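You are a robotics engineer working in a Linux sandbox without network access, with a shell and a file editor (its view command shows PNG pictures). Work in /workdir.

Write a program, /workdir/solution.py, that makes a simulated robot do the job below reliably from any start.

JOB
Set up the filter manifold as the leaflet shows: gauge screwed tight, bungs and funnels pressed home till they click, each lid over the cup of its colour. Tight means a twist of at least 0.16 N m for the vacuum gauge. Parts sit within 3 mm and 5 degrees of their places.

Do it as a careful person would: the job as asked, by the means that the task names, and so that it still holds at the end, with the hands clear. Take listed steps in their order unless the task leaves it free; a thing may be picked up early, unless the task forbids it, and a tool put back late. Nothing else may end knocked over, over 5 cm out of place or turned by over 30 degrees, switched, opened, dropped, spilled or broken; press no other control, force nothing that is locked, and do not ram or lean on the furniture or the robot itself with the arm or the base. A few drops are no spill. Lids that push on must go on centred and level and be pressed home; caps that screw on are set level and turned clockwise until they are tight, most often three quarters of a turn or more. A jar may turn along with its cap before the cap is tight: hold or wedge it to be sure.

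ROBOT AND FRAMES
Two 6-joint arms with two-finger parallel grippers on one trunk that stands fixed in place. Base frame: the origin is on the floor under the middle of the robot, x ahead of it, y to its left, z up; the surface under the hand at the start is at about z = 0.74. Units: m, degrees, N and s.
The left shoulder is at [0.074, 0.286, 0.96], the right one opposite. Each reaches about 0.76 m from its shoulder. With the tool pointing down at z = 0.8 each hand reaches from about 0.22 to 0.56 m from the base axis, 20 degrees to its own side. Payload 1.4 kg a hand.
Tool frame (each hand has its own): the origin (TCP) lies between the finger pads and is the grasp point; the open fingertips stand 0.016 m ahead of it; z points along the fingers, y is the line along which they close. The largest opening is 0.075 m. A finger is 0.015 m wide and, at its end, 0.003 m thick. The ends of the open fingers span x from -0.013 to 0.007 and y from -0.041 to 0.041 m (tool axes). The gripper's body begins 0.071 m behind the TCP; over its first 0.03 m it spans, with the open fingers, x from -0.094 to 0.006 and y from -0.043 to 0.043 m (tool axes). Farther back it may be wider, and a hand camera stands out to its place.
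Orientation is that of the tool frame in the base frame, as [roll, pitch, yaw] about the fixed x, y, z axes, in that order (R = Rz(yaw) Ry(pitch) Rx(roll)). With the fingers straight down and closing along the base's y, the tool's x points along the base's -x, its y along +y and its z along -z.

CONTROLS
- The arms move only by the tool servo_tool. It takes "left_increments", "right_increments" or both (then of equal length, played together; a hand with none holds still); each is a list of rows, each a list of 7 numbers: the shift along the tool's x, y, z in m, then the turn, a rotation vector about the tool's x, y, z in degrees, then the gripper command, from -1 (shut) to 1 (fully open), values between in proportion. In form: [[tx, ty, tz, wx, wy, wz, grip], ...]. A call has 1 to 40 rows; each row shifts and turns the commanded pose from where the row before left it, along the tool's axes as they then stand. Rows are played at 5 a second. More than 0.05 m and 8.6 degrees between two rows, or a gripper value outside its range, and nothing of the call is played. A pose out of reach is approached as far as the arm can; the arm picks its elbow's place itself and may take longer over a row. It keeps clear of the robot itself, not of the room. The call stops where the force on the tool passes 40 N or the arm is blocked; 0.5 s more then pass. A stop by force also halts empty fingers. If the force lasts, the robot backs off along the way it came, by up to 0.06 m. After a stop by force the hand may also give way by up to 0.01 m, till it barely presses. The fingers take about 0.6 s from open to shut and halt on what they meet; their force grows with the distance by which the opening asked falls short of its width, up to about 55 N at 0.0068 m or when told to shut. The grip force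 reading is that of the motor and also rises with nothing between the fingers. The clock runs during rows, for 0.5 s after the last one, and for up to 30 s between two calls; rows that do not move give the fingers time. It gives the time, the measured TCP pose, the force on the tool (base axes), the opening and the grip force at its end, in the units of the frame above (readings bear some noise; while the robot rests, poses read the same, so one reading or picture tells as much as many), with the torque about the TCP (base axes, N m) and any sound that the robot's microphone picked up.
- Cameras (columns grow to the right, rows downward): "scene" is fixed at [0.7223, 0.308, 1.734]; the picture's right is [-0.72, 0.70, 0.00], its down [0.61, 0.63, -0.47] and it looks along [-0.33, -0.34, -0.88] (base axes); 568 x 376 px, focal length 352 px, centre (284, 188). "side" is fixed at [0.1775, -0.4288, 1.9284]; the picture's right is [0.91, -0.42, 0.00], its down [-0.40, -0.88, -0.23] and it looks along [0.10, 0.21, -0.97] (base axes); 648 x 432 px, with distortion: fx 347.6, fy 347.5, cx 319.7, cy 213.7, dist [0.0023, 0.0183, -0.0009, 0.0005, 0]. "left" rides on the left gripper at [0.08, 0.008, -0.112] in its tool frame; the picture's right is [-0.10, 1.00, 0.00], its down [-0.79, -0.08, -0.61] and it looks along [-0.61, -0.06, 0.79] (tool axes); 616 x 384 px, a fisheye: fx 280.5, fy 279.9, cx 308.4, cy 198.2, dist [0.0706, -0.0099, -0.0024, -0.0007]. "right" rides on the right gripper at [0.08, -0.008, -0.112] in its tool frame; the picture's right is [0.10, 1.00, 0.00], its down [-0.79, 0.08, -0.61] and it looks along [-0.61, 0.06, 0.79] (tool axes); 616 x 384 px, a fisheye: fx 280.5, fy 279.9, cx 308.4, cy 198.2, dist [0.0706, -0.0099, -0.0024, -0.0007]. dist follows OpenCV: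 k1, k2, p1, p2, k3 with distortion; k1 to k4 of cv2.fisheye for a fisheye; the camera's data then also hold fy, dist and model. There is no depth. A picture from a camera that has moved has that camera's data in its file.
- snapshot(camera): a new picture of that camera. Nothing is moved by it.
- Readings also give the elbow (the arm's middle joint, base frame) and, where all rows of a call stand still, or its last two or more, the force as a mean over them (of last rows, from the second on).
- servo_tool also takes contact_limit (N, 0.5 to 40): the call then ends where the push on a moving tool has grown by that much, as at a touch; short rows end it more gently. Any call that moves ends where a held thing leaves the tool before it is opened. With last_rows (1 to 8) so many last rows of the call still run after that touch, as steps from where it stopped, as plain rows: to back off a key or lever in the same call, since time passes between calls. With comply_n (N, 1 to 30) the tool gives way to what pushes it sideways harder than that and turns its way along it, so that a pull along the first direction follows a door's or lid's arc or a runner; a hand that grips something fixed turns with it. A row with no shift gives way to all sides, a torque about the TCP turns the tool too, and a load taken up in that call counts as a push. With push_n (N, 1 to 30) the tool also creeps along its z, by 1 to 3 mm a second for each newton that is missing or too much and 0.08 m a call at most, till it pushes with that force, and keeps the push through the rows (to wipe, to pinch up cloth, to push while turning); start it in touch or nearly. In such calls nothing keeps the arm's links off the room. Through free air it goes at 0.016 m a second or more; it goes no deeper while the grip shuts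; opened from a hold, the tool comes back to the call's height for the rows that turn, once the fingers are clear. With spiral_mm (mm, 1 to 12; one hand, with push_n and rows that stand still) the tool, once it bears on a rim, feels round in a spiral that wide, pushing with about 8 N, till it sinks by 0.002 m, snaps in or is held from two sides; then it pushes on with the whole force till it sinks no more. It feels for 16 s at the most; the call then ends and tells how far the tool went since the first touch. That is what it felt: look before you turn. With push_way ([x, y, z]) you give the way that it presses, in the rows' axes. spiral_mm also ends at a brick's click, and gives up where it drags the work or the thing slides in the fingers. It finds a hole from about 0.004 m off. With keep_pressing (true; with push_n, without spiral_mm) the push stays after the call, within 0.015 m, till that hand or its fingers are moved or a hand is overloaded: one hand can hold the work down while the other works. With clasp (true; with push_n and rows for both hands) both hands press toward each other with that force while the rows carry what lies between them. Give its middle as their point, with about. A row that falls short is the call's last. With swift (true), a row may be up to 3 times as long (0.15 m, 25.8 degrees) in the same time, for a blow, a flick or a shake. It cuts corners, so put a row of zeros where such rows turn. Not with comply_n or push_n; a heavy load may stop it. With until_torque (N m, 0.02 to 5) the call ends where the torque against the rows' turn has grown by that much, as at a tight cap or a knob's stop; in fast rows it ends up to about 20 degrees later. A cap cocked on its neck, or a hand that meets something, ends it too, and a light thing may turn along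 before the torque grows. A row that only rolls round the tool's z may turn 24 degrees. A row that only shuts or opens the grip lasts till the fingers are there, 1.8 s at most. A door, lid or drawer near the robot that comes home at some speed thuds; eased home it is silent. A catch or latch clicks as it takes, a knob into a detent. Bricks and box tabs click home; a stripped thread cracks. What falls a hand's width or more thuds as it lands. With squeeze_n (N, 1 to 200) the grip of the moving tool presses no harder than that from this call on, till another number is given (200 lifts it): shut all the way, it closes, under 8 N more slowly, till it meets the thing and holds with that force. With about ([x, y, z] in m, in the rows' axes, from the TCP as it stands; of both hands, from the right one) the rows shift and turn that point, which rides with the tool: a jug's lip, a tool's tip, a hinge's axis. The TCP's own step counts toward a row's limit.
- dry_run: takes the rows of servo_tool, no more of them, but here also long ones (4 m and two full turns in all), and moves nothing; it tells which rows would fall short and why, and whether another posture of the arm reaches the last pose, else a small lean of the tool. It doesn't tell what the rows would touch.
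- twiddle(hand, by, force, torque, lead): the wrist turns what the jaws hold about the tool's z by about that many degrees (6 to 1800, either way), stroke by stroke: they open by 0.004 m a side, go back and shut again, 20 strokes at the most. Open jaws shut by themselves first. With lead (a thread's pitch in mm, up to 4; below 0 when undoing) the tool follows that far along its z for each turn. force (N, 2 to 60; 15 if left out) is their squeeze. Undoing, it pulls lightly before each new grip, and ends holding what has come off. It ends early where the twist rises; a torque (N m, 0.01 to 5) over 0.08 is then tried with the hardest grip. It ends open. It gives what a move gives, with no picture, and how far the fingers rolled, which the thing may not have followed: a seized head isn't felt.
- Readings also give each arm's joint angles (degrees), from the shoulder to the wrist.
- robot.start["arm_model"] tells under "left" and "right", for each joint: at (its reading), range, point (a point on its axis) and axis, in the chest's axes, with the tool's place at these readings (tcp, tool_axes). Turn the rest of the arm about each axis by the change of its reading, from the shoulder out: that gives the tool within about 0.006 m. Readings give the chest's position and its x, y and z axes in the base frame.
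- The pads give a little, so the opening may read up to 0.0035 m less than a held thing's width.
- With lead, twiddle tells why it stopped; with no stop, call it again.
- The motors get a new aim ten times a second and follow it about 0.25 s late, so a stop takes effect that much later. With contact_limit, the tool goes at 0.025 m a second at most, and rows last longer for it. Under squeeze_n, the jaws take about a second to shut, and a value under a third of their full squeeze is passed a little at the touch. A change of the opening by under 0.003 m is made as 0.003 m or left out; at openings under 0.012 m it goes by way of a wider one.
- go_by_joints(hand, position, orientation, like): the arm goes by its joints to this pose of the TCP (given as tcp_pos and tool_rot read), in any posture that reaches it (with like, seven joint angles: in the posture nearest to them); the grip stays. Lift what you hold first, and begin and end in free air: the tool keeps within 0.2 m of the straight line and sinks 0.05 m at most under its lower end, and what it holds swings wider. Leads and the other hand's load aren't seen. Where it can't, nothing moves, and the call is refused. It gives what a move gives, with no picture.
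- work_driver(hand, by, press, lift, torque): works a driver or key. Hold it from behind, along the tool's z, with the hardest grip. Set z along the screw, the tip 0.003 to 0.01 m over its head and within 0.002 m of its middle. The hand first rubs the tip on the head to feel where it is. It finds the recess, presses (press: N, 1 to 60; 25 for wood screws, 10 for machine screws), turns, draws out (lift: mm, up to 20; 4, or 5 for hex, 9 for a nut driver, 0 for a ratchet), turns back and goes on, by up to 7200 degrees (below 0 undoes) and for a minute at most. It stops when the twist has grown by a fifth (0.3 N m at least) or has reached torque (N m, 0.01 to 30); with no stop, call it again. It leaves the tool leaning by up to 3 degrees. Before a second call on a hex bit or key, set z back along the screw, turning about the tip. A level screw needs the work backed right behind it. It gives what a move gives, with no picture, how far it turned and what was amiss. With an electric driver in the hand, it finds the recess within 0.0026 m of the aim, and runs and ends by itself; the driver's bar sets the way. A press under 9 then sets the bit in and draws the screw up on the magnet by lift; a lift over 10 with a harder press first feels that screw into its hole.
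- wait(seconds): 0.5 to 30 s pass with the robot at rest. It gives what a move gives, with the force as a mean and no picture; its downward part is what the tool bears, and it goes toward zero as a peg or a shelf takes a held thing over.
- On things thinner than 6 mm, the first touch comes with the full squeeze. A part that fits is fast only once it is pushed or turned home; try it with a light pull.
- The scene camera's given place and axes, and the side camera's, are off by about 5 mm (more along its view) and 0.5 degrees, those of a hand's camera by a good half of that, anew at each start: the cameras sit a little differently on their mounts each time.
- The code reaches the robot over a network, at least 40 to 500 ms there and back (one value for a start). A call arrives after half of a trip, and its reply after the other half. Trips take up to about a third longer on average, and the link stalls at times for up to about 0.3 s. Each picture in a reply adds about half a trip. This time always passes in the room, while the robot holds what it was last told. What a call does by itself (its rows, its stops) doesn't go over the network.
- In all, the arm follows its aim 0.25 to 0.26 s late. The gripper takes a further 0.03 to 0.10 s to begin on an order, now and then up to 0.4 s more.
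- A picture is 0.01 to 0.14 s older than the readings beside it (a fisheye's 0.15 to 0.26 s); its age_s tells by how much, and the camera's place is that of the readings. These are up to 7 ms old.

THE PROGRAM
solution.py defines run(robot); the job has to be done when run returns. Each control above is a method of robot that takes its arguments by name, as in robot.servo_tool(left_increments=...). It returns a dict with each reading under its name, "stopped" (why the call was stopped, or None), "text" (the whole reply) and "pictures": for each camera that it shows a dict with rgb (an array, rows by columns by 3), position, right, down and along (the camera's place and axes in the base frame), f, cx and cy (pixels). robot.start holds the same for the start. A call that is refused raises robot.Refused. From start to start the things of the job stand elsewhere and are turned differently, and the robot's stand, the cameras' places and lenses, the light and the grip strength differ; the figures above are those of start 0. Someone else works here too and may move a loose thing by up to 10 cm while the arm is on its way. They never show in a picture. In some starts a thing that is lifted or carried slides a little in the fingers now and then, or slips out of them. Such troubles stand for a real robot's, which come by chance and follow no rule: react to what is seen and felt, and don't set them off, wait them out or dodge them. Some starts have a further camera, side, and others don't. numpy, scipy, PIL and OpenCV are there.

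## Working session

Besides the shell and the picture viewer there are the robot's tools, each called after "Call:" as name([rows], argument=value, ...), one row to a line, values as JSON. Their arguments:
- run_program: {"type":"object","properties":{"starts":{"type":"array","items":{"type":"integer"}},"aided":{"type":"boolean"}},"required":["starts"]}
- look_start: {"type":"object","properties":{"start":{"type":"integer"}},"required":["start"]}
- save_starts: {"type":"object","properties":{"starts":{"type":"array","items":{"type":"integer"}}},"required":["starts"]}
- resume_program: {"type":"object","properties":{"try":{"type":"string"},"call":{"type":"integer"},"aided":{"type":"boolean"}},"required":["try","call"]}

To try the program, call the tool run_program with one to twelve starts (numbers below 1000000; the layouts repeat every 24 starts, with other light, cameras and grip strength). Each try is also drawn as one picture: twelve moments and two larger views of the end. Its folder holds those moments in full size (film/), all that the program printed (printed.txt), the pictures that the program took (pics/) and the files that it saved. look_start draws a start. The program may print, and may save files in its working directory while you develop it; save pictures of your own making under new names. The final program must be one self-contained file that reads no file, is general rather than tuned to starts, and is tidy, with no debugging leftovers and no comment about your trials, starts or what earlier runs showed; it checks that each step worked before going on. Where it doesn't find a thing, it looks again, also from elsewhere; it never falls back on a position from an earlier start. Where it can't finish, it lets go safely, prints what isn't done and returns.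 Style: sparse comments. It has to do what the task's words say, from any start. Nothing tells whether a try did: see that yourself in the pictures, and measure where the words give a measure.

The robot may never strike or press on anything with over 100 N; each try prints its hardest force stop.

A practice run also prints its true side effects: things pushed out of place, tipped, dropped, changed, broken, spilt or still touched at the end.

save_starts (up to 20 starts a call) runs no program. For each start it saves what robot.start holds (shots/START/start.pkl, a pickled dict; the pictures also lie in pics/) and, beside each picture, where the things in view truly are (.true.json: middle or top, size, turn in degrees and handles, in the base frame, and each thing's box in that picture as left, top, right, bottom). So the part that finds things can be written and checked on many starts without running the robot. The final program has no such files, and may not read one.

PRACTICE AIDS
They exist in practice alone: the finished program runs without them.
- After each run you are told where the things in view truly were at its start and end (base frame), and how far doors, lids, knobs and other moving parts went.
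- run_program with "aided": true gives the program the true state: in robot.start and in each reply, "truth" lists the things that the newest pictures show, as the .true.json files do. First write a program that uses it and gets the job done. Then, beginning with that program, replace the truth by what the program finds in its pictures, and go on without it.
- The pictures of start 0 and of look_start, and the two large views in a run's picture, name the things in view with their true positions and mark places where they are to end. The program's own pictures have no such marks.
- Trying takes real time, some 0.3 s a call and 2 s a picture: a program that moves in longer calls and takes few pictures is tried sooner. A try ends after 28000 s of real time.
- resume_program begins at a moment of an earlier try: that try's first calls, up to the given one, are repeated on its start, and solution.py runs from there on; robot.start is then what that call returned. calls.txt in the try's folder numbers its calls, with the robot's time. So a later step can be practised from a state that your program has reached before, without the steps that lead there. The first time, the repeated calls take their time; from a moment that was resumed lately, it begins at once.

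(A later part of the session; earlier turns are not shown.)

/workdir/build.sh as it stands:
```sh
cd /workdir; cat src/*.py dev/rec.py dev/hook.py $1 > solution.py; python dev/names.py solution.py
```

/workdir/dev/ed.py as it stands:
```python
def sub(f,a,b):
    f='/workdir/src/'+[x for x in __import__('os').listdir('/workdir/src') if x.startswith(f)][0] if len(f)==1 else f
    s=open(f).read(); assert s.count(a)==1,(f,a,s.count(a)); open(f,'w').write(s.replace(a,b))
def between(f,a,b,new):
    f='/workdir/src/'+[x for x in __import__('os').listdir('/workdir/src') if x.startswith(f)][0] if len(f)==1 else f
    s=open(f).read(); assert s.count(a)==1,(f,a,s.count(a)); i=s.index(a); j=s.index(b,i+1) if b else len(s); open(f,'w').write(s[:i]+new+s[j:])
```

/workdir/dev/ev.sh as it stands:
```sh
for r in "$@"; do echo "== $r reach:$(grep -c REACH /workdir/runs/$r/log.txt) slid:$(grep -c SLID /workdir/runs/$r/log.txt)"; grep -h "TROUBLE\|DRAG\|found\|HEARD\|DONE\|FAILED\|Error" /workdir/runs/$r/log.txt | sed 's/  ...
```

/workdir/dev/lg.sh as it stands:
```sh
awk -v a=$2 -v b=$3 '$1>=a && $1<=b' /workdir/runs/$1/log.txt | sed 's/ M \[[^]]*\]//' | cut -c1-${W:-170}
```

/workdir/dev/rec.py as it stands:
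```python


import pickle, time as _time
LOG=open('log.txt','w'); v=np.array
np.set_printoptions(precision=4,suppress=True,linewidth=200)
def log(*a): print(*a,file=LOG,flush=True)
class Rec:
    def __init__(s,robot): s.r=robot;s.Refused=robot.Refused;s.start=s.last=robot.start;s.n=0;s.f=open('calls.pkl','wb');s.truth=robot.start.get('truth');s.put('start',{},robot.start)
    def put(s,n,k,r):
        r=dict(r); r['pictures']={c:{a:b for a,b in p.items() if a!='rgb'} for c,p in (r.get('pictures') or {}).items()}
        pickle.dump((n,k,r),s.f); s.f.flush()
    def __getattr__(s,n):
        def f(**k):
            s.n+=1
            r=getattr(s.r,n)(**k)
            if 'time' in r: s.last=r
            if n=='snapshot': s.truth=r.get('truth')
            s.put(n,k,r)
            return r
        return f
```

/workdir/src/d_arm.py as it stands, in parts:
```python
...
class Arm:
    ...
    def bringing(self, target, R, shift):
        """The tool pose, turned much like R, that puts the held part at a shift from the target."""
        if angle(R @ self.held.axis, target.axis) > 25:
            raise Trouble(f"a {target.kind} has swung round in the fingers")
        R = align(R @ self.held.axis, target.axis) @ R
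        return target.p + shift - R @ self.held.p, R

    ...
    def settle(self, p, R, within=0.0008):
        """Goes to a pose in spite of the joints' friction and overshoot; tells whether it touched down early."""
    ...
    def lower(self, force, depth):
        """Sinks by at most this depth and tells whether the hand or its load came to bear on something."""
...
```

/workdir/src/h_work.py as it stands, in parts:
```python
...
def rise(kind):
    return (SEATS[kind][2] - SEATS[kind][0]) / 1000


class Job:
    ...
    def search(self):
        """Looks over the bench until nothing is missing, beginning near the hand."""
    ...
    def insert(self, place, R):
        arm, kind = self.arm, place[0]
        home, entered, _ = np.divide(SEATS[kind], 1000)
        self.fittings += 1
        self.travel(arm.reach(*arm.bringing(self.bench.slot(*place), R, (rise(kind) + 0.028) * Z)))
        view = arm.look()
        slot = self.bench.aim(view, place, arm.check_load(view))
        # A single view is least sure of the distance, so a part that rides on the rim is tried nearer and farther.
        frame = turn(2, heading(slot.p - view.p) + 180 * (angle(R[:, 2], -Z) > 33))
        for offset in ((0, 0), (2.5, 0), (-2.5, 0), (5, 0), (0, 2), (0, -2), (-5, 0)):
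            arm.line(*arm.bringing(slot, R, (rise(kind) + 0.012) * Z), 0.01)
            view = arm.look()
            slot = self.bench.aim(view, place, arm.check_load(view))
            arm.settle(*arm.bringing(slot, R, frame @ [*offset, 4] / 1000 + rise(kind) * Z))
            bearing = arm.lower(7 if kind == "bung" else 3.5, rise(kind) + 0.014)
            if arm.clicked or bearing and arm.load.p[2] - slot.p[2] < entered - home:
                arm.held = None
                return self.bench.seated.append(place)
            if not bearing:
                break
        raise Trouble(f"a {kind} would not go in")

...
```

```bash
cd /workdir; wc -l runs/044*/touch.txt; awk 'NR<=8 || NR%15==0' runs/044*/touch.txt | cut -c1-150; tail -2 runs/044*/touch.txt | cut -c1-200
```

```text
150 runs/044_start159/touch.txt
0 [-0.6  1.2 -0.6] [np.float64(880.3), np.float64(879.9)] [6.4, -0.3, 4.3] 0.0389 None
1 [-0.4 -0.9 -0.8] [np.float64(879.8), np.float64(879.7)] [-6.4, 0.2, 0.8] 0.0389 None
2 [-1.3  0.3 -1.1] [np.float64(879.6), np.float64(879.4)] [-5.5, -0.4, 1.4] 0.0389 None
3 [-0.7  0.7 -0.6] [np.float64(880.3), np.float64(879.9)] [6.1, -1.2, 7.0] 0.0389 None
4 [ 4.3 -3.8 -0.3] [np.float64(880.4), np.float64(880.2)] [1.3, 0.0, 2.7] 0.0391 None
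5 [-0.2  0.4 -0.7] [np.float64(881.3), np.float64(879.8)] [-5.1, 0.7, 0.3] 0.0389 None
6 [-2.2 -0.5 -0.5] [np.float64(880.3), np.float64(880.0)] [5.7, -0.2, 5.5] 0.0389 None
7 [-1.7  0.  -0.8] [np.float64(879.7), np.float64(879.7)] [7.4, 0.7, 4.2] 0.0389 None
14 [-0.9  0.1 -0.6] [np.float64(879.9), np.float64(879.9)] [5.8, 1.2, 6.2] 0.0389 None
29 [-0.8 -0.3 -0.7] [np.float64(879.9), np.float64(879.8)] [1.9, -0.2, 4.4] 0.0389 None
44 [-0.4  0.5 -0.6] [np.float64(880.4), np.float64(879.9)] [6.5, 0.0, 4.3] 0.0389 None
59 [-1.2 -0.2 -0.8] [np.float64(879.9), np.float64(879.7)] [2.6, -0.5, 4.3] 0.0389 None
74 [-0.6 -1.4 -0.6] [np.float64(880.2), np.float64(879.9)] [6.7, 0.6, 4.8] 0.0389 None
89 [-0.5  0.8 -0.6] [np.float64(880.1), np.float64(879.9)] [7.8, -1.2, 4.7] 0.0389 None
104 [-1.2 -0.3 -0.8] [np.float64(880.5), np.float64(879.7)] [7.0, 0.4, 5.4] 0.0389 None
119 [-0.9 -0.3 -0.8] [np.float64(880.0), np.float64(879.7)] [7.8, -0.5, 5.5] 0.0389 None
134 [-0.4 -0.7 -0.8] [np.float64(879.7), np.float64(879.7)] [5.7, 0.6, 4.8] 0.0389 None
149 [-0.2 -0.4 -0.6] [np.float64(880.1), np.float64(879.9)] [5.9, 0.1, 5.1] 0.0389 None
148 [-1.3 -0.4 -0.8] [np.float64(881.1), np.float64(879.7)] [-5.0, -0.8, -1.3] 0.0389 None
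149 [-0.2 -0.4 -0.6] [np.float64(880.1), np.float64(879.9)] [5.9, 0.1, 5.1] 0.0389 None
```

```bash
cd /workdir; python - <<'E'
import re,glob,numpy as np
rows=[]
for f in sorted(glob.glob('runs/03[3-6]*/log.txt')+glob.glob('runs/04[12]*/log.txt')):
    L=open(f).read().splitlines()
    for i,l in enumerate(L):
        m=re.search(r"CARRY.*disc at.*-> \('disc', \d\) pitch (\d+)",l)
        if not m: continue
        ab=[];ins=[];shut=None
        for k in L[i+1:]:
            if 'CARRY' in k or 'DRAG' in k: break
            a=re.search(r'press 3.5.*above (\S+)',k)
            if a: ab.append(float(a[1]))
            a=re.search(r"shut p \S+ \S+ (\S+)",k)
            if a: shut=float(a[1])
            a=re.search(r"inspect \('disc', \d\) (\w+)",k,re.I)
            if a: ins.append(a[1][0])
            if 'withdraw' in k: ins.append('|')
        if ab: rows.append((f[5:17],int(m[1]),shut,ab[-1],''.join(ins)))
print(len(rows))
for lo,hi in((0,1),(1,13),(13,30),(30,90)):
    a=np.array([r[3] for r in rows if lo<=r[1]<hi]); print(lo,hi,len(a),np.percentile(a,[0,5,25,50,75,95,100]).round(1), 'first not straight',sum(r[4].lstrip('|')[:1]=='F' for r in rows if lo<=r[1]<hi), 'nips>1',sum(r[4].count('|')>2 for r in rows if lo<=r[1]<hi))
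for r in rows:
    if 'F' in r[4]: print(r)
E
```

```text
179
0 1 30 [1.5 1.9 2.6 3.1 3.6 4.3 4.3] first not straight 0 nips>1 0
1 13 85 [-1.2  1.3  2.6  3.   3.6  4.2  7.8] first not straight 0 nips>1 0
13 30 18 [1.9 2.2 2.8 3.4 3.6 4.  4. ] first not straight 1 nips>1 1
30 90 46 [0.3 1.6 2.8 3.6 4.2 5.2 6. ] first not straight 2 nips>1 1
('033_start108', 24, 757.9, 4.0, '|TF|T')
('033_start108', 6, 757.8, 4.8, '|TF|T')
('036_start132', 24, 757.2, 2.8, '|TF|T')
('036_start132', 18, 758.2, 3.6, '|TF|FTF|FTT|T')
('036_start132', 36, 758.7, 2.3, '|TF|T')
('036_start137', 42, 755.8, 1.8, '|FT|T')
('041_start145', 48, 756.3, 5.9, '|FF|FF|')
('041_start147', 24, 758.0, 3.4, '|FF|T')
('042_start166', 12, 758.4, 0.9, '|TF|T')
```

```bash
cd /workdir/dev; export OMP_NUM_THREADS=1 OPENBLAS_NUM_THREADS=1
python - <<'E'
from ed import *
sub('h','''            arm.settle(*arm.bringing(slot, R, frame @ [*offset, 4] / 1000 + rise(kind) * Z))
            bearing = arm.lower(7 if kind == "bung" else 3.5, rise(kind) + 0.014)
''','''            # The fingertips don't fit inside a support's rim, so a disc is let go before they would touch it.
            clear = 0.4 if kind == "disc" else 4
            arm.settle(*arm.bringing(slot, R, frame @ [*offset, clear] / 1000 + rise(kind) * Z))
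            bearing = kind == "disc" or arm.lower(7 if kind == "bung" else 3.5, rise(kind) + 0.014)
''')
E
W=200 sh lg.sh 042_start165 262 372 | grep -v 'refit\|sight\|settle\|press' | head -40; W=200 sh lg.sh 042_start161 232 312 | grep -v 'refit\|sight\|settle\|press' | head -30
```

```text
266 459   shut p 612.6 -487.7 776.4 F [2.2, -1.6, -0.1] gap 52.6 
270 466   SLID -0.3 -0.8 -2.6 turn 1.3
277 477 CARRY right  support at 269.0 69.1 759.5 tilt 58 pitch 18 roll -11 cost 0.2 -> ('support', 1) pitch 42 roll 2 cost 0.3 grip (54, 35, 7, 0, 0) cpu 47
284 485   shut p 268.2 81.9 779.2 F [-2.1, -5.8, 0.3] gap 52.9 
286 489 TROUBLE stopped in row 6 (right hand): the held thing left the tool; the commanded pose is now the measured one p 256.0 82.1 845.5 F [2.5, 7.7, 0.0] gap 0.0 
286 489   withdraw p 256.0 82.1 845.5 F [2.5, 7.7, 0.0] gap 0.0 
287 491 SEARCH {('support', None): 1}
294 513  found  support at 287.6 122.6 768.0 tilt 180 {}
294 513 CARRY right  support at 473.5 -480.1 768.0 tilt 0 pitch 0 roll -0 cost 0.0 -> ('support', 1) pitch 0 roll 1 cost 0.0 grip (54, 35, 7, 0, 0) cpu 64
304 535   shut p 473.6 -477.8 791.8 F [6.3, -3.7, 3.3] gap 52.7 
319 555   withdraw p 483.2 -199.8 860.3 F [3.0, -0.3, 5.1] gap 52.7 
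322 558   inspect ('support', 1) True -0.5 0.1 -1.0 tilt 1.7 q 0.78 true 
322 558 CARRY left  support at 287.6 122.6 768.0 tilt 180 pitch 48 roll -38 cost 1.1 ->  support at 304.0 116.0 765.9 tilt 84 pitch 48 roll -51 cost 2.2 grip (54, 35, 7, 0, 0) cpu 74
333 583   shut p 287.1 126.2 757.7 F [-0.1, 0.7, 0.4] gap 52.8 
343 599 SEARCH {('support', None): 1}
347 604  found  support at 269.8 104.0 759.5 tilt 58 {}
347 604 CARRY left  support at 269.8 104.0 759.5 tilt 58 pitch 28 roll -34 cost 0.2 ->  support at 304.0 116.0 768.0 tilt 0 pitch 30 roll -16 cost 0.2 grip (54, 35, 7, 0, 0) cpu 82
354 620   shut p 265.2 120.6 776.3 F [-2.2, 1.0, 0.0] gap 52.4 
364 634 CARRY right  support at 302.7 119.8 768.0 tilt 0 pitch 0 roll -10 cost 0.0 -> ('support', 2) pitch 0 roll 1 cost 0.0 grip (54, 35, 7, 0, 0) cpu 83
234 390   inspect ('support', 0) True -0.7 0.5 -0.2 tilt 0.4 q 0.78 true 
234 390 CARRY right  support at 474.5 -538.6 768.0 tilt 0 pitch 0 roll -5 cost 0.0 -> ('support', 2) pitch 0 roll -5 cost 0.0 grip (54, 35, 7, 0, 0) cpu 28
238 396 TROUBLE a support is not where it was p 473.6 -537.2 816.4 F [-5.7, 3.2, 0.4] gap 67.1 
238 396   withdraw p 473.6 -537.2 816.4 F [-5.7, 3.2, 0.4] gap 67.1 
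240 400 SEARCH {('support', None): 1}
244 405  found  support at 464.9 -607.1 768.0 tilt 180 {}
244 405 CARRY right  support at 455.5 -404.3 768.0 tilt 0 pitch 0 roll -2 cost 0.0 -> ('support', 2) pitch 0 roll -5 cost 0.0 grip (54, 35, 7, 0, 0) cpu 36
252 422   shut p 456.0 -404.1 789.3 F [-3.8, 1.6, 0.3] gap 53.0 
256 426   SLID -0.9 0.0 -2.0 turn 0.7
266 440   withdraw p 472.4 -166.9 856.1 F [2.5, 1.6, 4.7] gap 53.0 
269 443   inspect ('support', 2) True -0.3 -0.5 -1.1 tilt 1.2 q 0.72 true 
269 443 CARRY right  support at 464.9 -607.1 768.0 tilt 180 pitch 48 roll -12 cost 1.0 ->  support at 304.0 32.0 767.0 tilt 90 pitch 42 roll -43 cost 0.6 grip (54, 35, 7, 0, 0) cpu 51
280 470   shut p 457.2 -601.2 756.2 F [0.8, -1.3, 1.0] gap 52.8 
289 486 SEARCH {('support', None): 1}
293 495  found  support at 299.5 26.8 767.0 tilt 90 {}
293 495 CARRY right  support at 299.5 26.8 767.0 tilt 90 pitch 48 roll -82 cost 0.7 -> ('support', 1) pitch 42 roll -116 cost 0.7 grip (54, 35, 7, 0, 0) cpu 58
302 511   shut p 311.9 5.7 771.6 F [-0.1, -0.3, -0.3] gap 53.2 
```

```bash
cd /workdir; sh build.sh; rm -rf runs/040*/pics runs/041*/pics
```

```text
undefined: []
attrs? ['suppress']
unused: []
long: []
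```

Call:
run_program(starts=[168,169,170,171,172,173,174,175,176,177,178,179])

```text
start 168: the program ran to its end; ended at 911 s after 646 calls; force stops 0; side effects: none; picture: runs/045_start168/film.png
truly, at the start (base frame, m): vacuum manifold middle [0.49, -0.291, 0.78], turned -90.0 degrees; filter support middle [0.44, -0.663, 0.768], turned 84.0 degrees; porous disc middle [0.669, -0.508, 0.745], turned -21.0 degrees; red funnel lid middle [0.27, -0.094, 0.754], turned 87.0 degrees; filter support middle [0.3, -0.707, 0.768], turned 155.0 degrees; porous disc middle [0.622, -0.39, 0.745], turned -45.0 degrees; green funnel lid middle [0.487, 0.159, 0.754], turned -76.0 degrees; filter support middle [0.596, -0.589, 0.768], turned 72.0 degrees; porous disc middle [0.399, -0.651, 0.745], turned 163.0 degrees; blue funnel lid middle [0.334, 0.107, 0.754], turned 166.0 degrees; rubber bung middle [0.564, -0.012, 0.754], turned -9.0 degrees; filter funnel middle [0.617, -0.285, 0.768], turned 69.0 degrees; rubber bung middle [0.286, 0.2, 0.754], turned -140.0 degrees; filter funnel middle [0.73, 0.115, 0.768], turned -15.0 degrees; rubber bung middle [0.368, -0.242, 0.754], turned -176.0 degrees; filter funnel middle [0.607, -0.169, 0.768], turned -127.0 degrees
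truly, at the end (base frame, m): vacuum manifold middle [0.49, -0.291, 0.78], turned -90.0 degrees; filter support middle [0.49, -0.34, 0.836], turned 135.0 degrees; porous disc middle [0.49, -0.161, 0.864], turned 38.0 degrees; red funnel lid middle [0.489, -0.16, 0.938], turned 27.0 degrees; filter support middle [0.49, -0.25, 0.836], turned -146.0 degrees; porous disc middle [0.49, -0.34, 0.864], turned -92.0 degrees; green funnel lid middle [0.491, -0.251, 0.938], turned -124.0 degrees; filter support middle [0.49, -0.16, 0.836], turned 109.0 degrees; porous disc middle [0.49, -0.25, 0.864], turned -152.0 degrees; blue funnel lid middle [0.49, -0.34, 0.938], turned 106.0 degrees; rubber bung middle [0.49, -0.16, 0.818], turned -22.0 degrees; filter funnel middle [0.49, -0.34, 0.894], turned -111.0 degrees; rubber bung middle [0.49, -0.34, 0.818], turned 164.0 degrees; filter funnel middle [0.49, -0.16, 0.894], turned -46.0 degrees; rubber bung middle [0.49, -0.25, 0.818], turned 172.0 degrees; filter funnel middle [0.49, -0.25, 0.894], turned 122.0 degrees

start 169: the program ran to its end; ended at 911 s after 612 calls; force stops 0; side effects: none; picture: runs/045_start169/film.png
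truly, at the start (base frame, m): vacuum manifold middle [0.49, -0.191, 0.78], turned -90.0 degrees; filter support middle [0.324, -0.236, 0.768], turned -166.0 degrees; porous disc middle [0.374, -0.373, 0.745], turned 171.0 degrees; red funnel lid middle [0.276, -0.14, 0.754], turned -156.0 degrees; filter support middle [0.458, -0.655, 0.768], turned -56.0 degrees; porous disc middle [0.661, -0.641, 0.745], turned 174.0 degrees; green funnel lid middle [0.603, -0.061, 0.754], turned 147.0 degrees; filter support middle [0.315, -0.537, 0.768], turned -75.0 degrees; porous disc middle [0.608, -0.296, 0.745], turned 96.0 degrees; blue funnel lid middle [0.66, 0.237, 0.754], turned -94.0 degrees; rubber bung middle [0.278, -0.022, 0.754], turned -76.0 degrees; filter funnel middle [0.62, 0.082, 0.768], turned 26.0 degrees; rubber bung middle [0.438, 0.173, 0.754], turned -119.0 degrees; filter funnel middle [0.367, -0.126, 0.768], turned -94.0 degrees; rubber bung middle [0.34, 0.07, 0.754], turned -100.0 degrees; filter funnel middle [0.434, 0.086, 0.768], turned -113.0 degrees
truly, at the end (base frame, m): vacuum manifold middle [0.49, -0.191, 0.78], turned -90.0 degrees; filter support middle [0.49, -0.24, 0.836], turned -167.0 degrees; porous disc middle [0.49, -0.24, 0.864], turned -154.0 degrees; red funnel lid middle [0.49, -0.061, 0.938], turned 157.0 degrees; filter support middle [0.49, -0.06, 0.836], turned 2.0 degrees; porous disc middle [0.49, -0.15, 0.864], turned -161.0 degrees; green funnel lid middle [0.49, -0.15, 0.938], turned 86.0 degrees; filter support middle [0.49, -0.15, 0.836], turned -15.0 degrees; porous disc middle [0.49, -0.061, 0.864], turned 146.0 degrees; blue funnel lid middle [0.489, -0.24, 0.938], turned -166.0 degrees; rubber bung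 middle [0.49, -0.24, 0.818], turned -112.0 degrees; filter funnel middle [0.49, -0.06, 0.894], turned -169.0 degrees; rubber bung middle [0.49, -0.06, 0.818], turned -168.0 degrees; filter funnel middle [0.49, -0.24, 0.894], turned -168.0 degrees; rubber bung middle [0.49, -0.15, 0.818], turned -111.0 degrees; filter funnel middle [0.49, -0.15, 0.894], turned 169.0 degrees

start 170: the program ran to its end; ended at 1034 s after 595 calls; force stops 0; side effects: none; picture: runs/045_start170/film.png
truly, at the start (base frame, m): vacuum manifold middle [0.395, -0.132, 0.78], turned -88.0 degrees; filter support middle [0.409, -0.373, 0.768], turned -50.0 degrees; porous disc middle [0.529, -0.152, 0.745], turned 49.0 degrees; red funnel lid middle [0.278, -0.133, 0.754], turned 78.0 degrees; filter support middle [0.37, -0.589, 0.768], turned 36.0 degrees; porous disc middle [0.294, -0.461, 0.745], turned 14.0 degrees; green funnel lid middle [0.567, 0.236, 0.754], turned 164.0 degrees; filter support middle [0.597, -0.431, 0.768], turned 68.0 degrees; porous disc middle [0.515, -0.295, 0.745], turned -76.0 degrees; blue funnel lid middle [0.346, 0.257, 0.754], turned -166.0 degrees; rubber bung middle [0.176, 0.078, 0.754], turned -158.0 degrees; filter funnel middle [0.448, 0.146, 0.768], turned -73.0 degrees; rubber bung middle [0.361, 0.13, 0.754], turned 32.0 degrees; filter funnel middle [0.261, 0.163, 0.768], turned -12.0 degrees; rubber bung middle [0.271, 0.057, 0.754], turned 18.0 degrees; filter funnel middle [0.441, 0.254, 0.768], turned -68.0 degrees
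truly, at the end (base frame, m): vacuum manifold middle [0.395, -0.132, 0.78], turned -88.0 degrees; filter support middle [0.397, -0.182, 0.836], turned -14.0 degrees; porous disc middle [0.397, -0.182, 0.864], turned 15.0 degrees; red funnel lid middle [0.39, -0.001, 0.938], turned 151.0 degrees; filter support middle [0.39, -0.002, 0.836], turned 131.0 degrees; porous disc middle [0.393, -0.092, 0.864], turned 98.0 degrees; green funnel lid middle [0.392, -0.092, 0.938], turned 128.0 degrees; filter support middle [0.393, -0.092, 0.836], turned 117.0 degrees; porous disc middle [0.39, -0.002, 0.864], turned -28.0 degrees; blue funnel lid middle [0.397, -0.181, 0.938], turned 169.0 degrees; rubber bung middle [0.396, -0.182, 0.818], turned -100.0 degrees; filter funnel middle [0.393, -0.092, 0.894], turned -155.0 degrees; rubber bung middle [0.39, -0.002, 0.818], turned 8.0 degrees; filter funnel middle [0.397, -0.182, 0.894], turned -149.0 degrees; rubber bung middle [0.393, -0.092, 0.818], turned -6.0 degrees; filter funnel middle [0.39, -0.002, 0.894], turned -141.0 degrees

start 171: the program ran to its end; ended at 859 s after 567 calls; force stops 0; side effects: none; picture: runs/045_start171/film.png
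truly, at the start (base frame, m): vacuum manifold middle [0.494, -0.078, 0.78], turned -83.0 degrees; filter support middle [0.374, -0.483, 0.768], turned 133.0 degrees; porous disc middle [0.359, -0.386, 0.745], turned 37.0 degrees; red funnel lid middle [0.295, 0.289, 0.754], turned -18.0 degrees; filter support middle [0.696, -0.381, 0.768], turned -100.0 degrees; porous disc middle [0.616, -0.258, 0.745], turned -19.0 degrees; green funnel lid middle [0.361, -0.062, 0.754], turned 92.0 degrees; filter support middle [0.623, -0.292, 0.768], turned 154.0 degrees; porous disc middle [0.646, -0.61, 0.745], turned 139.0 degrees; blue funnel lid middle [0.663, 0.242, 0.754], turned 4.0 degrees; rubber bung middle [0.421, 0.263, 0.754], turned -53.0 degrees; filter funnel middle [0.572, 0.304, 0.768], turned 15.0 degrees; rubber bung middle [0.437, 0.192, 0.754], turned 56.0 degrees; filter funnel middle [0.547, 0.193, 0.777], turned -87.0 degrees; rubber bung middle [0.276, 0.017, 0.754], turned 175.0 degrees; filter funnel middle [0.337, 0.145, 0.768], turned -79.0 degrees
truly, at the end (base frame, m): vacuum manifold middle [0.494, -0.078, 0.78], turned -83.0 degrees; filter support middle [0.477, 0.051, 0.836], turned -154.0 degrees; porous disc middle [0.477, 0.051, 0.864], turned 85.0 degrees; red funnel lid middle [0.477, 0.052, 0.938], turned 6.0 degrees; filter support middle [0.488, -0.038, 0.836], turned -51.0 degrees; porous disc middle [0.5, -0.127, 0.864], turned -8.0 degrees; green funnel lid middle [0.488, -0.038, 0.938], turned 92.0 degrees; filter support middle [0.5, -0.127, 0.836], turned 178.0 degrees; porous disc middle [0.489, -0.037, 0.864], turned -175.0 degrees; blue funnel lid middle [0.5, -0.127, 0.938], turned -44.0 degrees; rubber bung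 middle [0.488, -0.038, 0.818], turned -89.0 degrees; filter funnel middle [0.477, 0.051, 0.894], turned 71.0 degrees; rubber bung middle [0.477, 0.052, 0.818], turned 33.0 degrees; filter funnel middle [0.5, -0.127, 0.894], turned -135.0 degrees; rubber bung middle [0.5, -0.127, 0.818], turned 102.0 degrees; filter funnel middle [0.488, -0.038, 0.894], turned -157.0 degrees

start 172: the program ran to its end; ended at 928 s after 582 calls; force stops 0; side effects: none; picture: runs/045_start172/film.png
truly, at the start (base frame, m): vacuum manifold middle [0.423, -0.244, 0.78], turned -90.0 degrees; filter support middle [0.34, -0.582, 0.768], turned 6.0 degrees; porous disc middle [0.358, -0.49, 0.745], turned 51.0 degrees; red funnel lid middle [0.23, 0.15, 0.754], turned 69.0 degrees; filter support middle [0.464, -0.637, 0.759], turned -50.0 degrees; porous disc middle [0.563, -0.427, 0.745], turned -173.0 degrees; green funnel lid middle [0.238, -0.107, 0.754], turned -145.0 degrees; filter support middle [0.637, -0.638, 0.768], turned -60.0 degrees; porous disc middle [0.568, -0.508, 0.745], turned -108.0 degrees; blue funnel lid middle [0.411, 0.078, 0.754], turned 35.0 degrees; rubber bung middle [0.581, 0.116, 0.754], turned -78.0 degrees; filter funnel middle [0.28, -0.283, 0.768], turned 55.0 degrees; rubber bung middle [0.407, 0.18, 0.754], turned -47.0 degrees; filter funnel middle [0.251, 0.052, 0.768], turned -104.0 degrees; rubber bung middle [0.335, 0.205, 0.754], turned -26.0 degrees; filter funnel middle [0.554, -0.194, 0.768], turned -97.0 degrees
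truly, at the end (base frame, m): vacuum manifold middle [0.423, -0.244, 0.78], turned -90.0 degrees; filter support middle [0.423, -0.204, 0.836], turned 62.0 degrees; porous disc middle [0.422, -0.293, 0.864], turned 88.0 degrees; red funnel lid middle [0.424, -0.115, 0.938], turned -159.0 degrees; filter support middle [0.423, -0.114, 0.836], turned 51.0 degrees; porous disc middle [0.423, -0.204, 0.864], turned -66.0 degrees; green funnel lid middle [0.423, -0.204, 0.938], turned 109.0 degrees; filter support middle [0.422, -0.294, 0.836], turned -35.0 degrees; porous disc middle [0.424, -0.114, 0.864], turned -56.0 degrees; blue funnel lid middle [0.422, -0.293, 0.938], turned -14.0 degrees; rubber bung middle [0.423, -0.114, 0.818], turned -99.0 degrees; filter funnel middle [0.422, -0.294, 0.894], turned -172.0 degrees; rubber bung middle [0.422, -0.294, 0.818], turned -99.0 degrees; filter funnel middle [0.423, -0.204, 0.894], turned 173.0 degrees; rubber bung middle [0.423, -0.204, 0.818], turned -74.0 degrees; filter funnel middle [0.423, -0.114, 0.894], turned 138.0 degrees

start 173: the program ran to its end; ended at 954 s after 653 calls; force stops 0; side effects: none; picture: runs/045_start173/film.png
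truly, at the start (base frame, m): vacuum manifold middle [0.362, -0.206, 0.78], turned 121.0 degrees; filter support middle [0.442, -0.491, 0.768], turned -34.0 degrees; porous disc middle [0.584, -0.264, 0.745], turned -29.0 degrees; red funnel lid middle [0.395, 0.064, 0.754], turned 79.0 degrees; filter support middle [0.738, -0.486, 0.768], turned -38.0 degrees; porous disc middle [0.602, -0.347, 0.745], turned 67.0 degrees; green funnel lid middle [0.629, 0.215, 0.754], turned 54.0 degrees; filter support middle [0.568, -0.685, 0.768], turned 143.0 degrees; porous disc middle [0.446, -0.576, 0.745], turned -84.0 degrees; blue funnel lid middle [0.48, 0.149, 0.754], turned 98.0 degrees; rubber bung middle [0.47, 0.319, 0.754], turned -31.0 degrees; filter funnel middle [0.594, -0.171, 0.768], turned 117.0 degrees; rubber bung middle [0.301, 0.151, 0.754], turned -26.0 degrees; filter funnel middle [0.571, -0.041, 0.768], turned -82.0 degrees; rubber bung middle [0.537, 0.065, 0.754], turned 70.0 degrees; filter funnel middle [0.736, 0.148, 0.768], turned -168.0 degrees
truly, at the end (base frame, m): vacuum manifold middle [0.362, -0.206, 0.78], turned 121.0 degrees; filter support middle [0.337, -0.164, 0.836], turned 14.0 degrees; porous disc middle [0.431, -0.318, 0.864], turned 68.0 degrees; red funnel lid middle [0.43, -0.317, 0.938], turned 30.0 degrees; filter support middle [0.43, -0.318, 0.836], turned 8.0 degrees; porous disc middle [0.336, -0.164, 0.864], turned 81.0 degrees; green funnel lid middle [0.384, -0.241, 0.938], turned 7.0 degrees; filter support middle [0.383, -0.241, 0.836], turned -169.0 degrees; porous disc middle [0.383, -0.241, 0.864], turned -35.0 degrees; blue funnel lid middle [0.336, -0.164, 0.938], turned 73.0 degrees; rubber bung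 middle [0.383, -0.241, 0.818], turned -91.0 degrees; filter funnel middle [0.43, -0.318, 0.894], turned -123.0 degrees; rubber bung middle [0.43, -0.318, 0.818], turned -147.0 degrees; filter funnel middle [0.337, -0.164, 0.894], turned -178.0 degrees; rubber bung middle [0.337, -0.164, 0.818], turned 34.0 degrees; filter funnel middle [0.383, -0.241, 0.894], turned -129.0 degrees

start 174: the program ran to its end; ended at 1089 s after 634 calls; force stops 0; side effects: none; picture: runs/045_start174/film.png
truly, at the start (base frame, m): vacuum manifold middle [0.49, -0.141, 0.78], turned -90.0 degrees; filter support middle [0.293, -0.39, 0.768], turned -119.0 degrees; porous disc middle [0.336, -0.305, 0.745], turned -139.0 degrees; red funnel lid middle [0.324, -0.07, 0.754], turned -177.0 degrees; filter support middle [0.68, -0.487, 0.768], turned -68.0 degrees; porous disc middle [0.616, -0.202, 0.745], turned 153.0 degrees; green funnel lid middle [0.417, 0.188, 0.754], turned -76.0 degrees; filter support middle [0.593, -0.652, 0.768], turned -99.0 degrees; porous disc middle [0.399, -0.512, 0.745], turned -66.0 degrees; blue funnel lid middle [0.547, 0.319, 0.754], turned 35.0 degrees; rubber bung middle [0.642, 0.362, 0.754], turned 108.0 degrees; filter funnel middle [0.605, -0.117, 0.768], turned 26.0 degrees; rubber bung middle [0.351, 0.07, 0.754], turned -121.0 degrees; filter funnel middle [0.315, 0.178, 0.768], turned 71.0 degrees; rubber bung middle [0.413, 0.297, 0.754], turned -19.0 degrees; filter funnel middle [0.671, 0.174, 0.768], turned 126.0 degrees
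truly, at the end (base frame, m): vacuum manifold middle [0.49, -0.141, 0.78], turned -90.0 degrees; filter support middle [0.49, -0.19, 0.836], turned -59.0 degrees; porous disc middle [0.49, -0.1, 0.864], turned -113.0 degrees; red funnel lid middle [0.49, -0.011, 0.938], turned 171.0 degrees; filter support middle [0.49, -0.01, 0.836], turned -22.0 degrees; porous disc middle [0.49, -0.011, 0.864], turned -172.0 degrees; green funnel lid middle [0.489, -0.1, 0.938], turned -100.0 degrees; filter support middle [0.49, -0.1, 0.836], turned -38.0 degrees; porous disc middle [0.49, -0.19, 0.864], turned -17.0 degrees; blue funnel lid middle [0.491, -0.191, 0.938], turned -12.0 degrees; rubber bung middle [0.49, -0.01, 0.818], turned 60.0 degrees; filter funnel middle [0.49, -0.01, 0.894], turned -158.0 degrees; rubber bung middle [0.49, -0.19, 0.818], turned -156.0 degrees; filter funnel middle [0.49, -0.19, 0.894], turned -85.0 degrees; rubber bung middle [0.49, -0.1, 0.818], turned -65.0 degrees; filter funnel middle [0.49, -0.1, 0.894], turned 169.0 degrees

start 175: the program ran to its end; ended at 1049 s after 594 calls; force stops 0; side effects: none; picture: runs/045_start175/film.png
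truly, at the start (base frame, m): vacuum manifold middle [0.49, -0.191, 0.78], turned -90.0 degrees; filter support middle [0.319, -0.321, 0.768], turned 87.0 degrees; porous disc middle [0.598, -0.289, 0.745], turned -73.0 degrees; red funnel lid middle [0.298, -0.027, 0.754], turned 57.0 degrees; filter support middle [0.349, -0.474, 0.768], turned -128.0 degrees; porous disc middle [0.42, -0.577, 0.745], turned 65.0 degrees; green funnel lid middle [0.414, 0.053, 0.754], turned 43.0 degrees; filter support middle [0.554, -0.634, 0.768], turned 3.0 degrees; porous disc middle [0.404, -0.661, 0.745], turned 79.0 degrees; blue funnel lid middle [0.329, 0.231, 0.754], turned 124.0 degrees; rubber bung middle [0.413, 0.159, 0.754], turned 54.0 degrees; filter funnel middle [0.628, -0.179, 0.768], turned -3.0 degrees; rubber bung middle [0.286, -0.173, 0.754], turned 177.0 degrees; filter funnel middle [0.627, 0.178, 0.768], turned -136.0 degrees; rubber bung middle [0.485, 0.189, 0.754], turned -13.0 degrees; filter funnel middle [0.308, 0.079, 0.768], turned 178.0 degrees
truly, at the end (base frame, m): vacuum manifold middle [0.49, -0.191, 0.78], turned -90.0 degrees; filter support middle [0.49, -0.15, 0.836], turned 135.0 degrees; porous disc middle [0.49, -0.06, 0.864], turned -95.0 degrees; red funnel lid middle [0.49, -0.061, 0.938], turned 20.0 degrees; filter support middle [0.49, -0.24, 0.836], turned -78.0 degrees; porous disc middle [0.49, -0.24, 0.864], turned 115.0 degrees; green funnel lid middle [0.49, -0.15, 0.938], turned 20.0 degrees; filter support middle [0.49, -0.06, 0.836], turned 64.0 degrees; porous disc middle [0.49, -0.15, 0.864], turned 152.0 degrees; blue funnel lid middle [0.489, -0.24, 0.938], turned 76.0 degrees; rubber bung middle [0.49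, -0.24, 0.818], turned 18.0 degrees; filter funnel middle [0.49, -0.15, 0.894], turned 97.0 degrees; rubber bung middle [0.49, -0.15, 0.818], turned 129.0 degrees; filter funnel middle [0.49, -0.06, 0.894], turned 149.0 degrees; rubber bung middle [0.49, -0.06, 0.818], turned -37.0 degrees; filter funnel middle [0.49, -0.24, 0.894], turned -155.0 degrees

start 176: the program ran to its end; ended at 1070 s after 609 calls; force stops 0; side effects: none; picture: runs/045_start176/film.png
truly, at the start (base frame, m): vacuum manifold middle [0.426, -0.149, 0.78], turned -87.0 degrees; filter support middle [0.55, -0.053, 0.768], turned -83.0 degrees; porous disc middle [0.379, -0.388, 0.745], turned 33.0 degrees; red funnel lid middle [0.26, 0.246, 0.754], turned 102.0 degrees; filter support middle [0.633, -0.568, 0.768], turned 173.0 degrees; porous disc middle [0.322, -0.563, 0.745], turned 146.0 degrees; green funnel lid middle [0.696, 0.183, 0.754], turned -78.0 degrees; filter support middle [0.54, -0.386, 0.768], turned 73.0 degrees; porous disc middle [0.309, -0.429, 0.745], turned -64.0 degrees; blue funnel lid middle [0.442, 0.267, 0.754], turned 170.0 degrees; rubber bung middle [0.255, -0.092, 0.754], turned 45.0 degrees; filter funnel middle [0.258, -0.2, 0.768], turned -117.0 degrees; rubber bung middle [0.355, 0.197, 0.754], turned -107.0 degrees; filter funnel middle [0.541, 0.13, 0.768], turned 91.0 degrees; rubber bung middle [0.376, 0.353, 0.754], turned -161.0 degrees; filter funnel middle [0.538, 0.321, 0.768], turned 169.0 degrees
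truly, at the end (base frame, m): vacuum manifold middle [0.426, -0.149, 0.78], turned -88.0 degrees; filter support middle [0.425, -0.109, 0.836], turned -81.0 degrees; porous disc middle [0.424, -0.109, 0.864], turned 70.0 degrees; red funnel lid middle [0.421, -0.018, 0.938], turned 138.0 degrees; filter support middle [0.421, -0.019, 0.836], turned -126.0 degrees; porous disc middle [0.428, -0.199, 0.864], turned -150.0 degrees; green funnel lid middle [0.425, -0.109, 0.938], turned -113.0 degrees; filter support middle [0.428, -0.199, 0.836], turned 100.0 degrees; porous disc middle [0.421, -0.019, 0.864], turned -5.0 degrees; blue funnel lid middle [0.428, -0.199, 0.938], turned 121.0 degrees; rubber bung middle [0.424, -0.109, 0.818], turned -6.0 degrees; filter funnel middle [0.425, -0.109, 0.894], turned -165.0 degrees; rubber bung middle [0.42, -0.019, 0.818], turned -118.0 degrees; filter funnel middle [0.421, -0.019, 0.894], turned 131.0 degrees; rubber bung middle [0.428, -0.199, 0.818], turned 140.0 degrees; filter funnel middle [0.428, -0.199, 0.894], turned 166.0 degrees

start 177: the program ran to its end; ended at 1117 s after 660 calls; force stops 0; side effects: none; picture: runs/045_start177/film.png
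truly, at the start (base frame, m): vacuum manifold middle [0.474, -0.176, 0.78], turned 113.0 degrees; filter support middle [0.446, -0.686, 0.768], turned 120.0 degrees; porous disc middle [0.273, -0.239, 0.745], turned 170.0 degrees; red funnel lid middle [0.638, 0.084, 0.754], turned -16.0 degrees; filter support middle [0.25, -0.515, 0.768], turned -73.0 degrees; porous disc middle [0.581, -0.658, 0.745], turned 67.0 degrees; green funnel lid middle [0.349, 0.149, 0.754], turned -74.0 degrees; filter support middle [0.592, -0.49, 0.768], turned 178.0 degrees; porous disc middle [0.287, -0.366, 0.745], turned -97.0 degrees; blue funnel lid middle [0.33, 0.243, 0.754], turned -154.0 degrees; rubber bung middle [0.24, 0.16, 0.754], turned 152.0 degrees; filter funnel middle [0.531, 0.068, 0.768], turned -157.0 degrees; rubber bung middle [0.469, 0.192, 0.754], turned -78.0 degrees; filter funnel middle [0.276, -0.087, 0.768], turned 33.0 degrees; rubber bung middle [0.397, 0.055, 0.754], turned 149.0 degrees; filter funnel middle [0.551, 0.273, 0.768], turned -123.0 degrees
truly, at the end (base frame, m): vacuum manifold middle [0.474, -0.177, 0.78], turned 113.0 degrees; filter support middle [0.455, -0.131, 0.836], turned -169.0 degrees; porous disc middle [0.455, -0.131, 0.864], turned 132.0 degrees; red funnel lid middle [0.524, -0.296, 0.938], turned -124.0 degrees; filter support middle [0.489, -0.214, 0.836], turned 11.0 degrees; porous disc middle [0.524, -0.297, 0.864], turned 92.0 degrees; green funnel lid middle [0.489, -0.214, 0.938], turned -122.0 degrees; filter support middle [0.524, -0.297, 0.836], turned -157.0 degrees; porous disc middle [0.489, -0.214, 0.864], turned -31.0 degrees; blue funnel lid middle [0.455, -0.132, 0.938], turned 169.0 degrees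; rubber bung middle [0.524, -0.297, 0.818], turned 69.0 degrees; filter funnel middle [0.489, -0.214, 0.894], turned -2.0 degrees; rubber bung middle [0.489, -0.214, 0.818], turned -114.0 degrees; filter funnel middle [0.455, -0.131, 0.894], turned 95.0 degrees; rubber bung middle [0.455, -0.131, 0.818], turned 126.0 degrees; filter funnel middle [0.524, -0.297, 0.894], turned -112.0 degrees

start 178: the program ran to its end; ended at 829 s after 543 calls; force stops 0; side effects: none; picture: runs/045_start178/film.png
truly, at the start (base frame, m): vacuum manifold middle [0.433, -0.127, 0.78], turned -92.0 degrees; filter support middle [0.273, -0.207, 0.768], turned 132.0 degrees; porous disc middle [0.291, -0.102, 0.745], turned 124.0 degrees; red funnel lid middle [0.309, -0.024, 0.754], turned 95.0 degrees; filter support middle [0.562, -0.279, 0.768], turned 143.0 degrees; porous disc middle [0.588, -0.421, 0.745], turned 164.0 degrees; green funnel lid middle [0.237, 0.071, 0.754], turned -119.0 degrees; filter support middle [0.307, -0.55, 0.768], turned 13.0 degrees; porous disc middle [0.267, -0.401, 0.745], turned -138.0 degrees; blue funnel lid middle [0.627, 0.054, 0.754], turned 94.0 degrees; rubber bung middle [0.323, 0.116, 0.754], turned 132.0 degrees; filter funnel middle [0.226, 0.321, 0.768], turned -179.0 degrees; rubber bung middle [0.271, 0.239, 0.754], turned 36.0 degrees; filter funnel middle [0.491, 0.16, 0.768], turned -4.0 degrees; rubber bung middle [0.404, 0.242, 0.754], turned 48.0 degrees; filter funnel middle [0.587, 0.275, 0.768], turned -147.0 degrees
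truly, at the end (base frame, m): vacuum manifold middle [0.433, -0.127, 0.78], turned -92.0 degrees; filter support middle [0.431, -0.177, 0.836], turned 96.0 degrees; porous disc middle [0.439, 0.003, 0.864], turned 170.0 degrees; red funnel lid middle [0.438, 0.003, 0.938], turned 82.0 degrees; filter support middle [0.434, -0.086, 0.836], turned 168.0 degrees; porous disc middle [0.435, -0.086, 0.864], turned -163.0 degrees; green funnel lid middle [0.435, -0.086, 0.938], turned -71.0 degrees; filter support middle [0.438, 0.003, 0.836], turned 49.0 degrees; porous disc middle [0.431, -0.177, 0.864], turned -55.0 degrees; blue funnel lid middle [0.432, -0.177, 0.938], turned 69.0 degrees; rubber bung middle [0.431, -0.176, 0.818], turned 97.0 degrees; filter funnel middle [0.438, 0.003, 0.894], turned 145.0 degrees; rubber bung middle [0.438, 0.004, 0.818], turned -1.0 degrees; filter funnel middle [0.434, -0.086, 0.894], turned -168.0 degrees; rubber bung middle [0.434, -0.086, 0.818], turned 12.0 degrees; filter funnel middle [0.431, -0.177, 0.894], turned -180.0 degrees

start 179: the program ran to its end; ended at 644 s after 475 calls; force stops 1, the hardest at 344 N; side effects: none; picture: runs/045_start179/film.png
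truly, at the start (base frame, m): vacuum manifold middle [0.456, -0.331, 0.78], turned -87.0 degrees; filter support middle [0.292, -0.572, 0.768], turned 140.0 degrees; porous disc middle [0.278, -0.65, 0.745], turned -93.0 degrees; red funnel lid middle [0.284, -0.257, 0.754], turned 168.0 degrees; filter support middle [0.388, -0.609, 0.768], turned 19.0 degrees; porous disc middle [0.271, -0.356, 0.745], turned -62.0 degrees; green funnel lid middle [0.558, 0.018, 0.754], turned 119.0 degrees; filter support middle [0.395, -0.702, 0.768], turned -163.0 degrees; porous disc middle [0.567, -0.526, 0.745], turned 53.0 degrees; blue funnel lid middle [0.432, 0.05, 0.754], turned -93.0 degrees; rubber bung middle [0.323, -0.083, 0.754], turned 143.0 degrees; filter funnel middle [0.419, -0.066, 0.768], turned -86.0 degrees; rubber bung middle [0.257, -0.001, 0.754], turned 30.0 degrees; filter funnel middle [0.697, 0.015, 0.768], turned 179.0 degrees; rubber bung middle [0.244, 0.068, 0.754], turned -119.0 degrees; filter funnel middle [0.343, 0.089, 0.768], turned 92.0 degrees
truly, at the end (base frame, m): vacuum manifold middle [0.455, -0.331, 0.78], turned -88.0 degrees; filter support middle [0.457, -0.381, 0.836], turned 176.0 degrees; porous disc middle [0.278, -0.65, 0.745], turned -93.0 degrees; red funnel lid middle [0.281, -0.255, 0.754], turned 163.0 degrees; filter support middle [0.453, -0.291, 0.836], turned 96.0 degrees; porous disc middle [0.271, -0.356, 0.745], turned -62.0 degrees; green funnel lid middle [0.558, 0.018, 0.754], turned 119.0 degrees; filter support middle [0.449, -0.201, 0.836], turned -103.0 degrees; porous disc middle [0.219, -0.28, 0.745], turned 169.0 degrees; blue funnel lid middle [0.432, 0.05, 0.754], turned -93.0 degrees;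 rubber bung middle [0.457, -0.381, 0.818], turned 93.0 degrees; filter funnel middle [0.419, -0.066, 0.768], turned -86.0 degrees; rubber bung middle [0.449, -0.201, 0.818], turned -33.0 degrees; filter funnel middle [0.697, 0.015, 0.768], turned 179.0 degrees; rubber bung middle [0.453, -0.291, 0.818], turned 168.0 degrees; filter funnel middle [0.343, 0.089, 0.768], turned 92.0 degrees
Gave up: the arm fell short. Not done: disc over the red cup, disc over the green cup, disc over the blue cup, funnel over the red cup, funnel over the green cup, funnel over the blue cup, lid over the red cup, lid over the green cup, lid over the blue cup.
```

```bash
cd /workdir/dev; N=14 sh ev.sh $(cd ../runs; ls -d 045*) | cut -c1-200; cd ..; cat > dev/discs.py <<'E'
import re,glob,sys,numpy as np
rows=[]
for f in sorted(glob.glob('/workdir/runs/%s*/log.txt'%sys.argv[1])):
    L=open(f).read().splitlines()
    for i,l in enumerate(L):
        m=re.search(r"CARRY.*disc at.*-> \('disc', \d\) pitch (\d+)",l)
        if not m: continue
        ins=[]
        for k in L[i+1:]:
            if 'CARRY' in k or 'DRAG' in k: break
            a=re.search(r"inspect \('disc', \d\) (\w+)",k,re.I)
            if a: ins.append(a[1][0])
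            if 'withdraw' in k: ins.append('|')
        rows.append((f[14:26],l.split()[0],int(m[1]),''.join(ins)))
print(len(rows),[r for r in rows if 'F' in r[-1]])
E
python dev/discs.py 045
```

```text
== 045_start168 reach:1 slid:2
646 911 DONE cpu 67 []
== 045_start169 reach:0 slid:2
350 536 DRAG  disc at 661.9 -651.7 745.0 tilt 0 -43.2 25.2 -0.0
365 563  found  disc at 639.5 -636.7 745.0 tilt 0 {}
612 911 DONE cpu 71 []
== 045_start170 reach:0 slid:0
321 582 TROUBLE a disc is not where it was
329 594  found  disc at 465.8 -166.2 745.0 tilt 0 {}
595 1034 DONE cpu 78 []
== 045_start171 reach:0 slid:3
567 859 DONE cpu 60 []
== 045_start172 reach:0 slid:2
527 849 TROUBLE  6 (right hand): the held thing left the tool
532 857  found green lid at 235.7 -106.0 754.0 tilt 0 {}
582 928 DONE cpu 72 []
== 045_start173 reach:0 slid:4
653 954 DONE cpu 71 []
== 045_start174 reach:0 slid:5
427 755 TROUBLE a funnel has moved
433 765 TROUBLE a funnel has moved
634 1089 DONE cpu 84 []
== 045_start175 reach:0 slid:4
594 1048 DONE cpu 65 []
== 045_start176 reach:1 slid:3
151 326 TROUBLE a bung is not where it was
157 335  found  bung at 341.2 -132.3 754.0 tilt 0 {}
521 930 TROUBLE a lid is not where it was
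527 939  found green lid at 709.6 182.3 754.0 tilt 0 {}
609 1070 DONE cpu 67 []
== 045_start177 reach:0 slid:2
660 1116 DONE cpu 71 []
== 045_start178 reach:0 slid:2
543 828 DONE cpu 63 []
== 045_start179 reach:47 slid:4
416 591 TROUBLE a disc would not go in
417 592 TROUBLE  1 (right hand): the force on the tool passed its limit at 344 N (the readings are from after 
418 592   HEARD thud
420 594 TROUBLE the arm fell short
425 603 TROUBLE the arm fell short
430 607 TROUBLE the arm fell short
435 611 TROUBLE the arm fell short
440 615 TROUBLE the arm fell short
445 619 TROUBLE the arm fell short
450 624 TROUBLE the arm fell short
455 628 TROUBLE the arm fell short
460 632 TROUBLE the arm fell short
465 636 TROUBLE the arm fell short
470 640 TROUBLE the arm fell short
35 []
```

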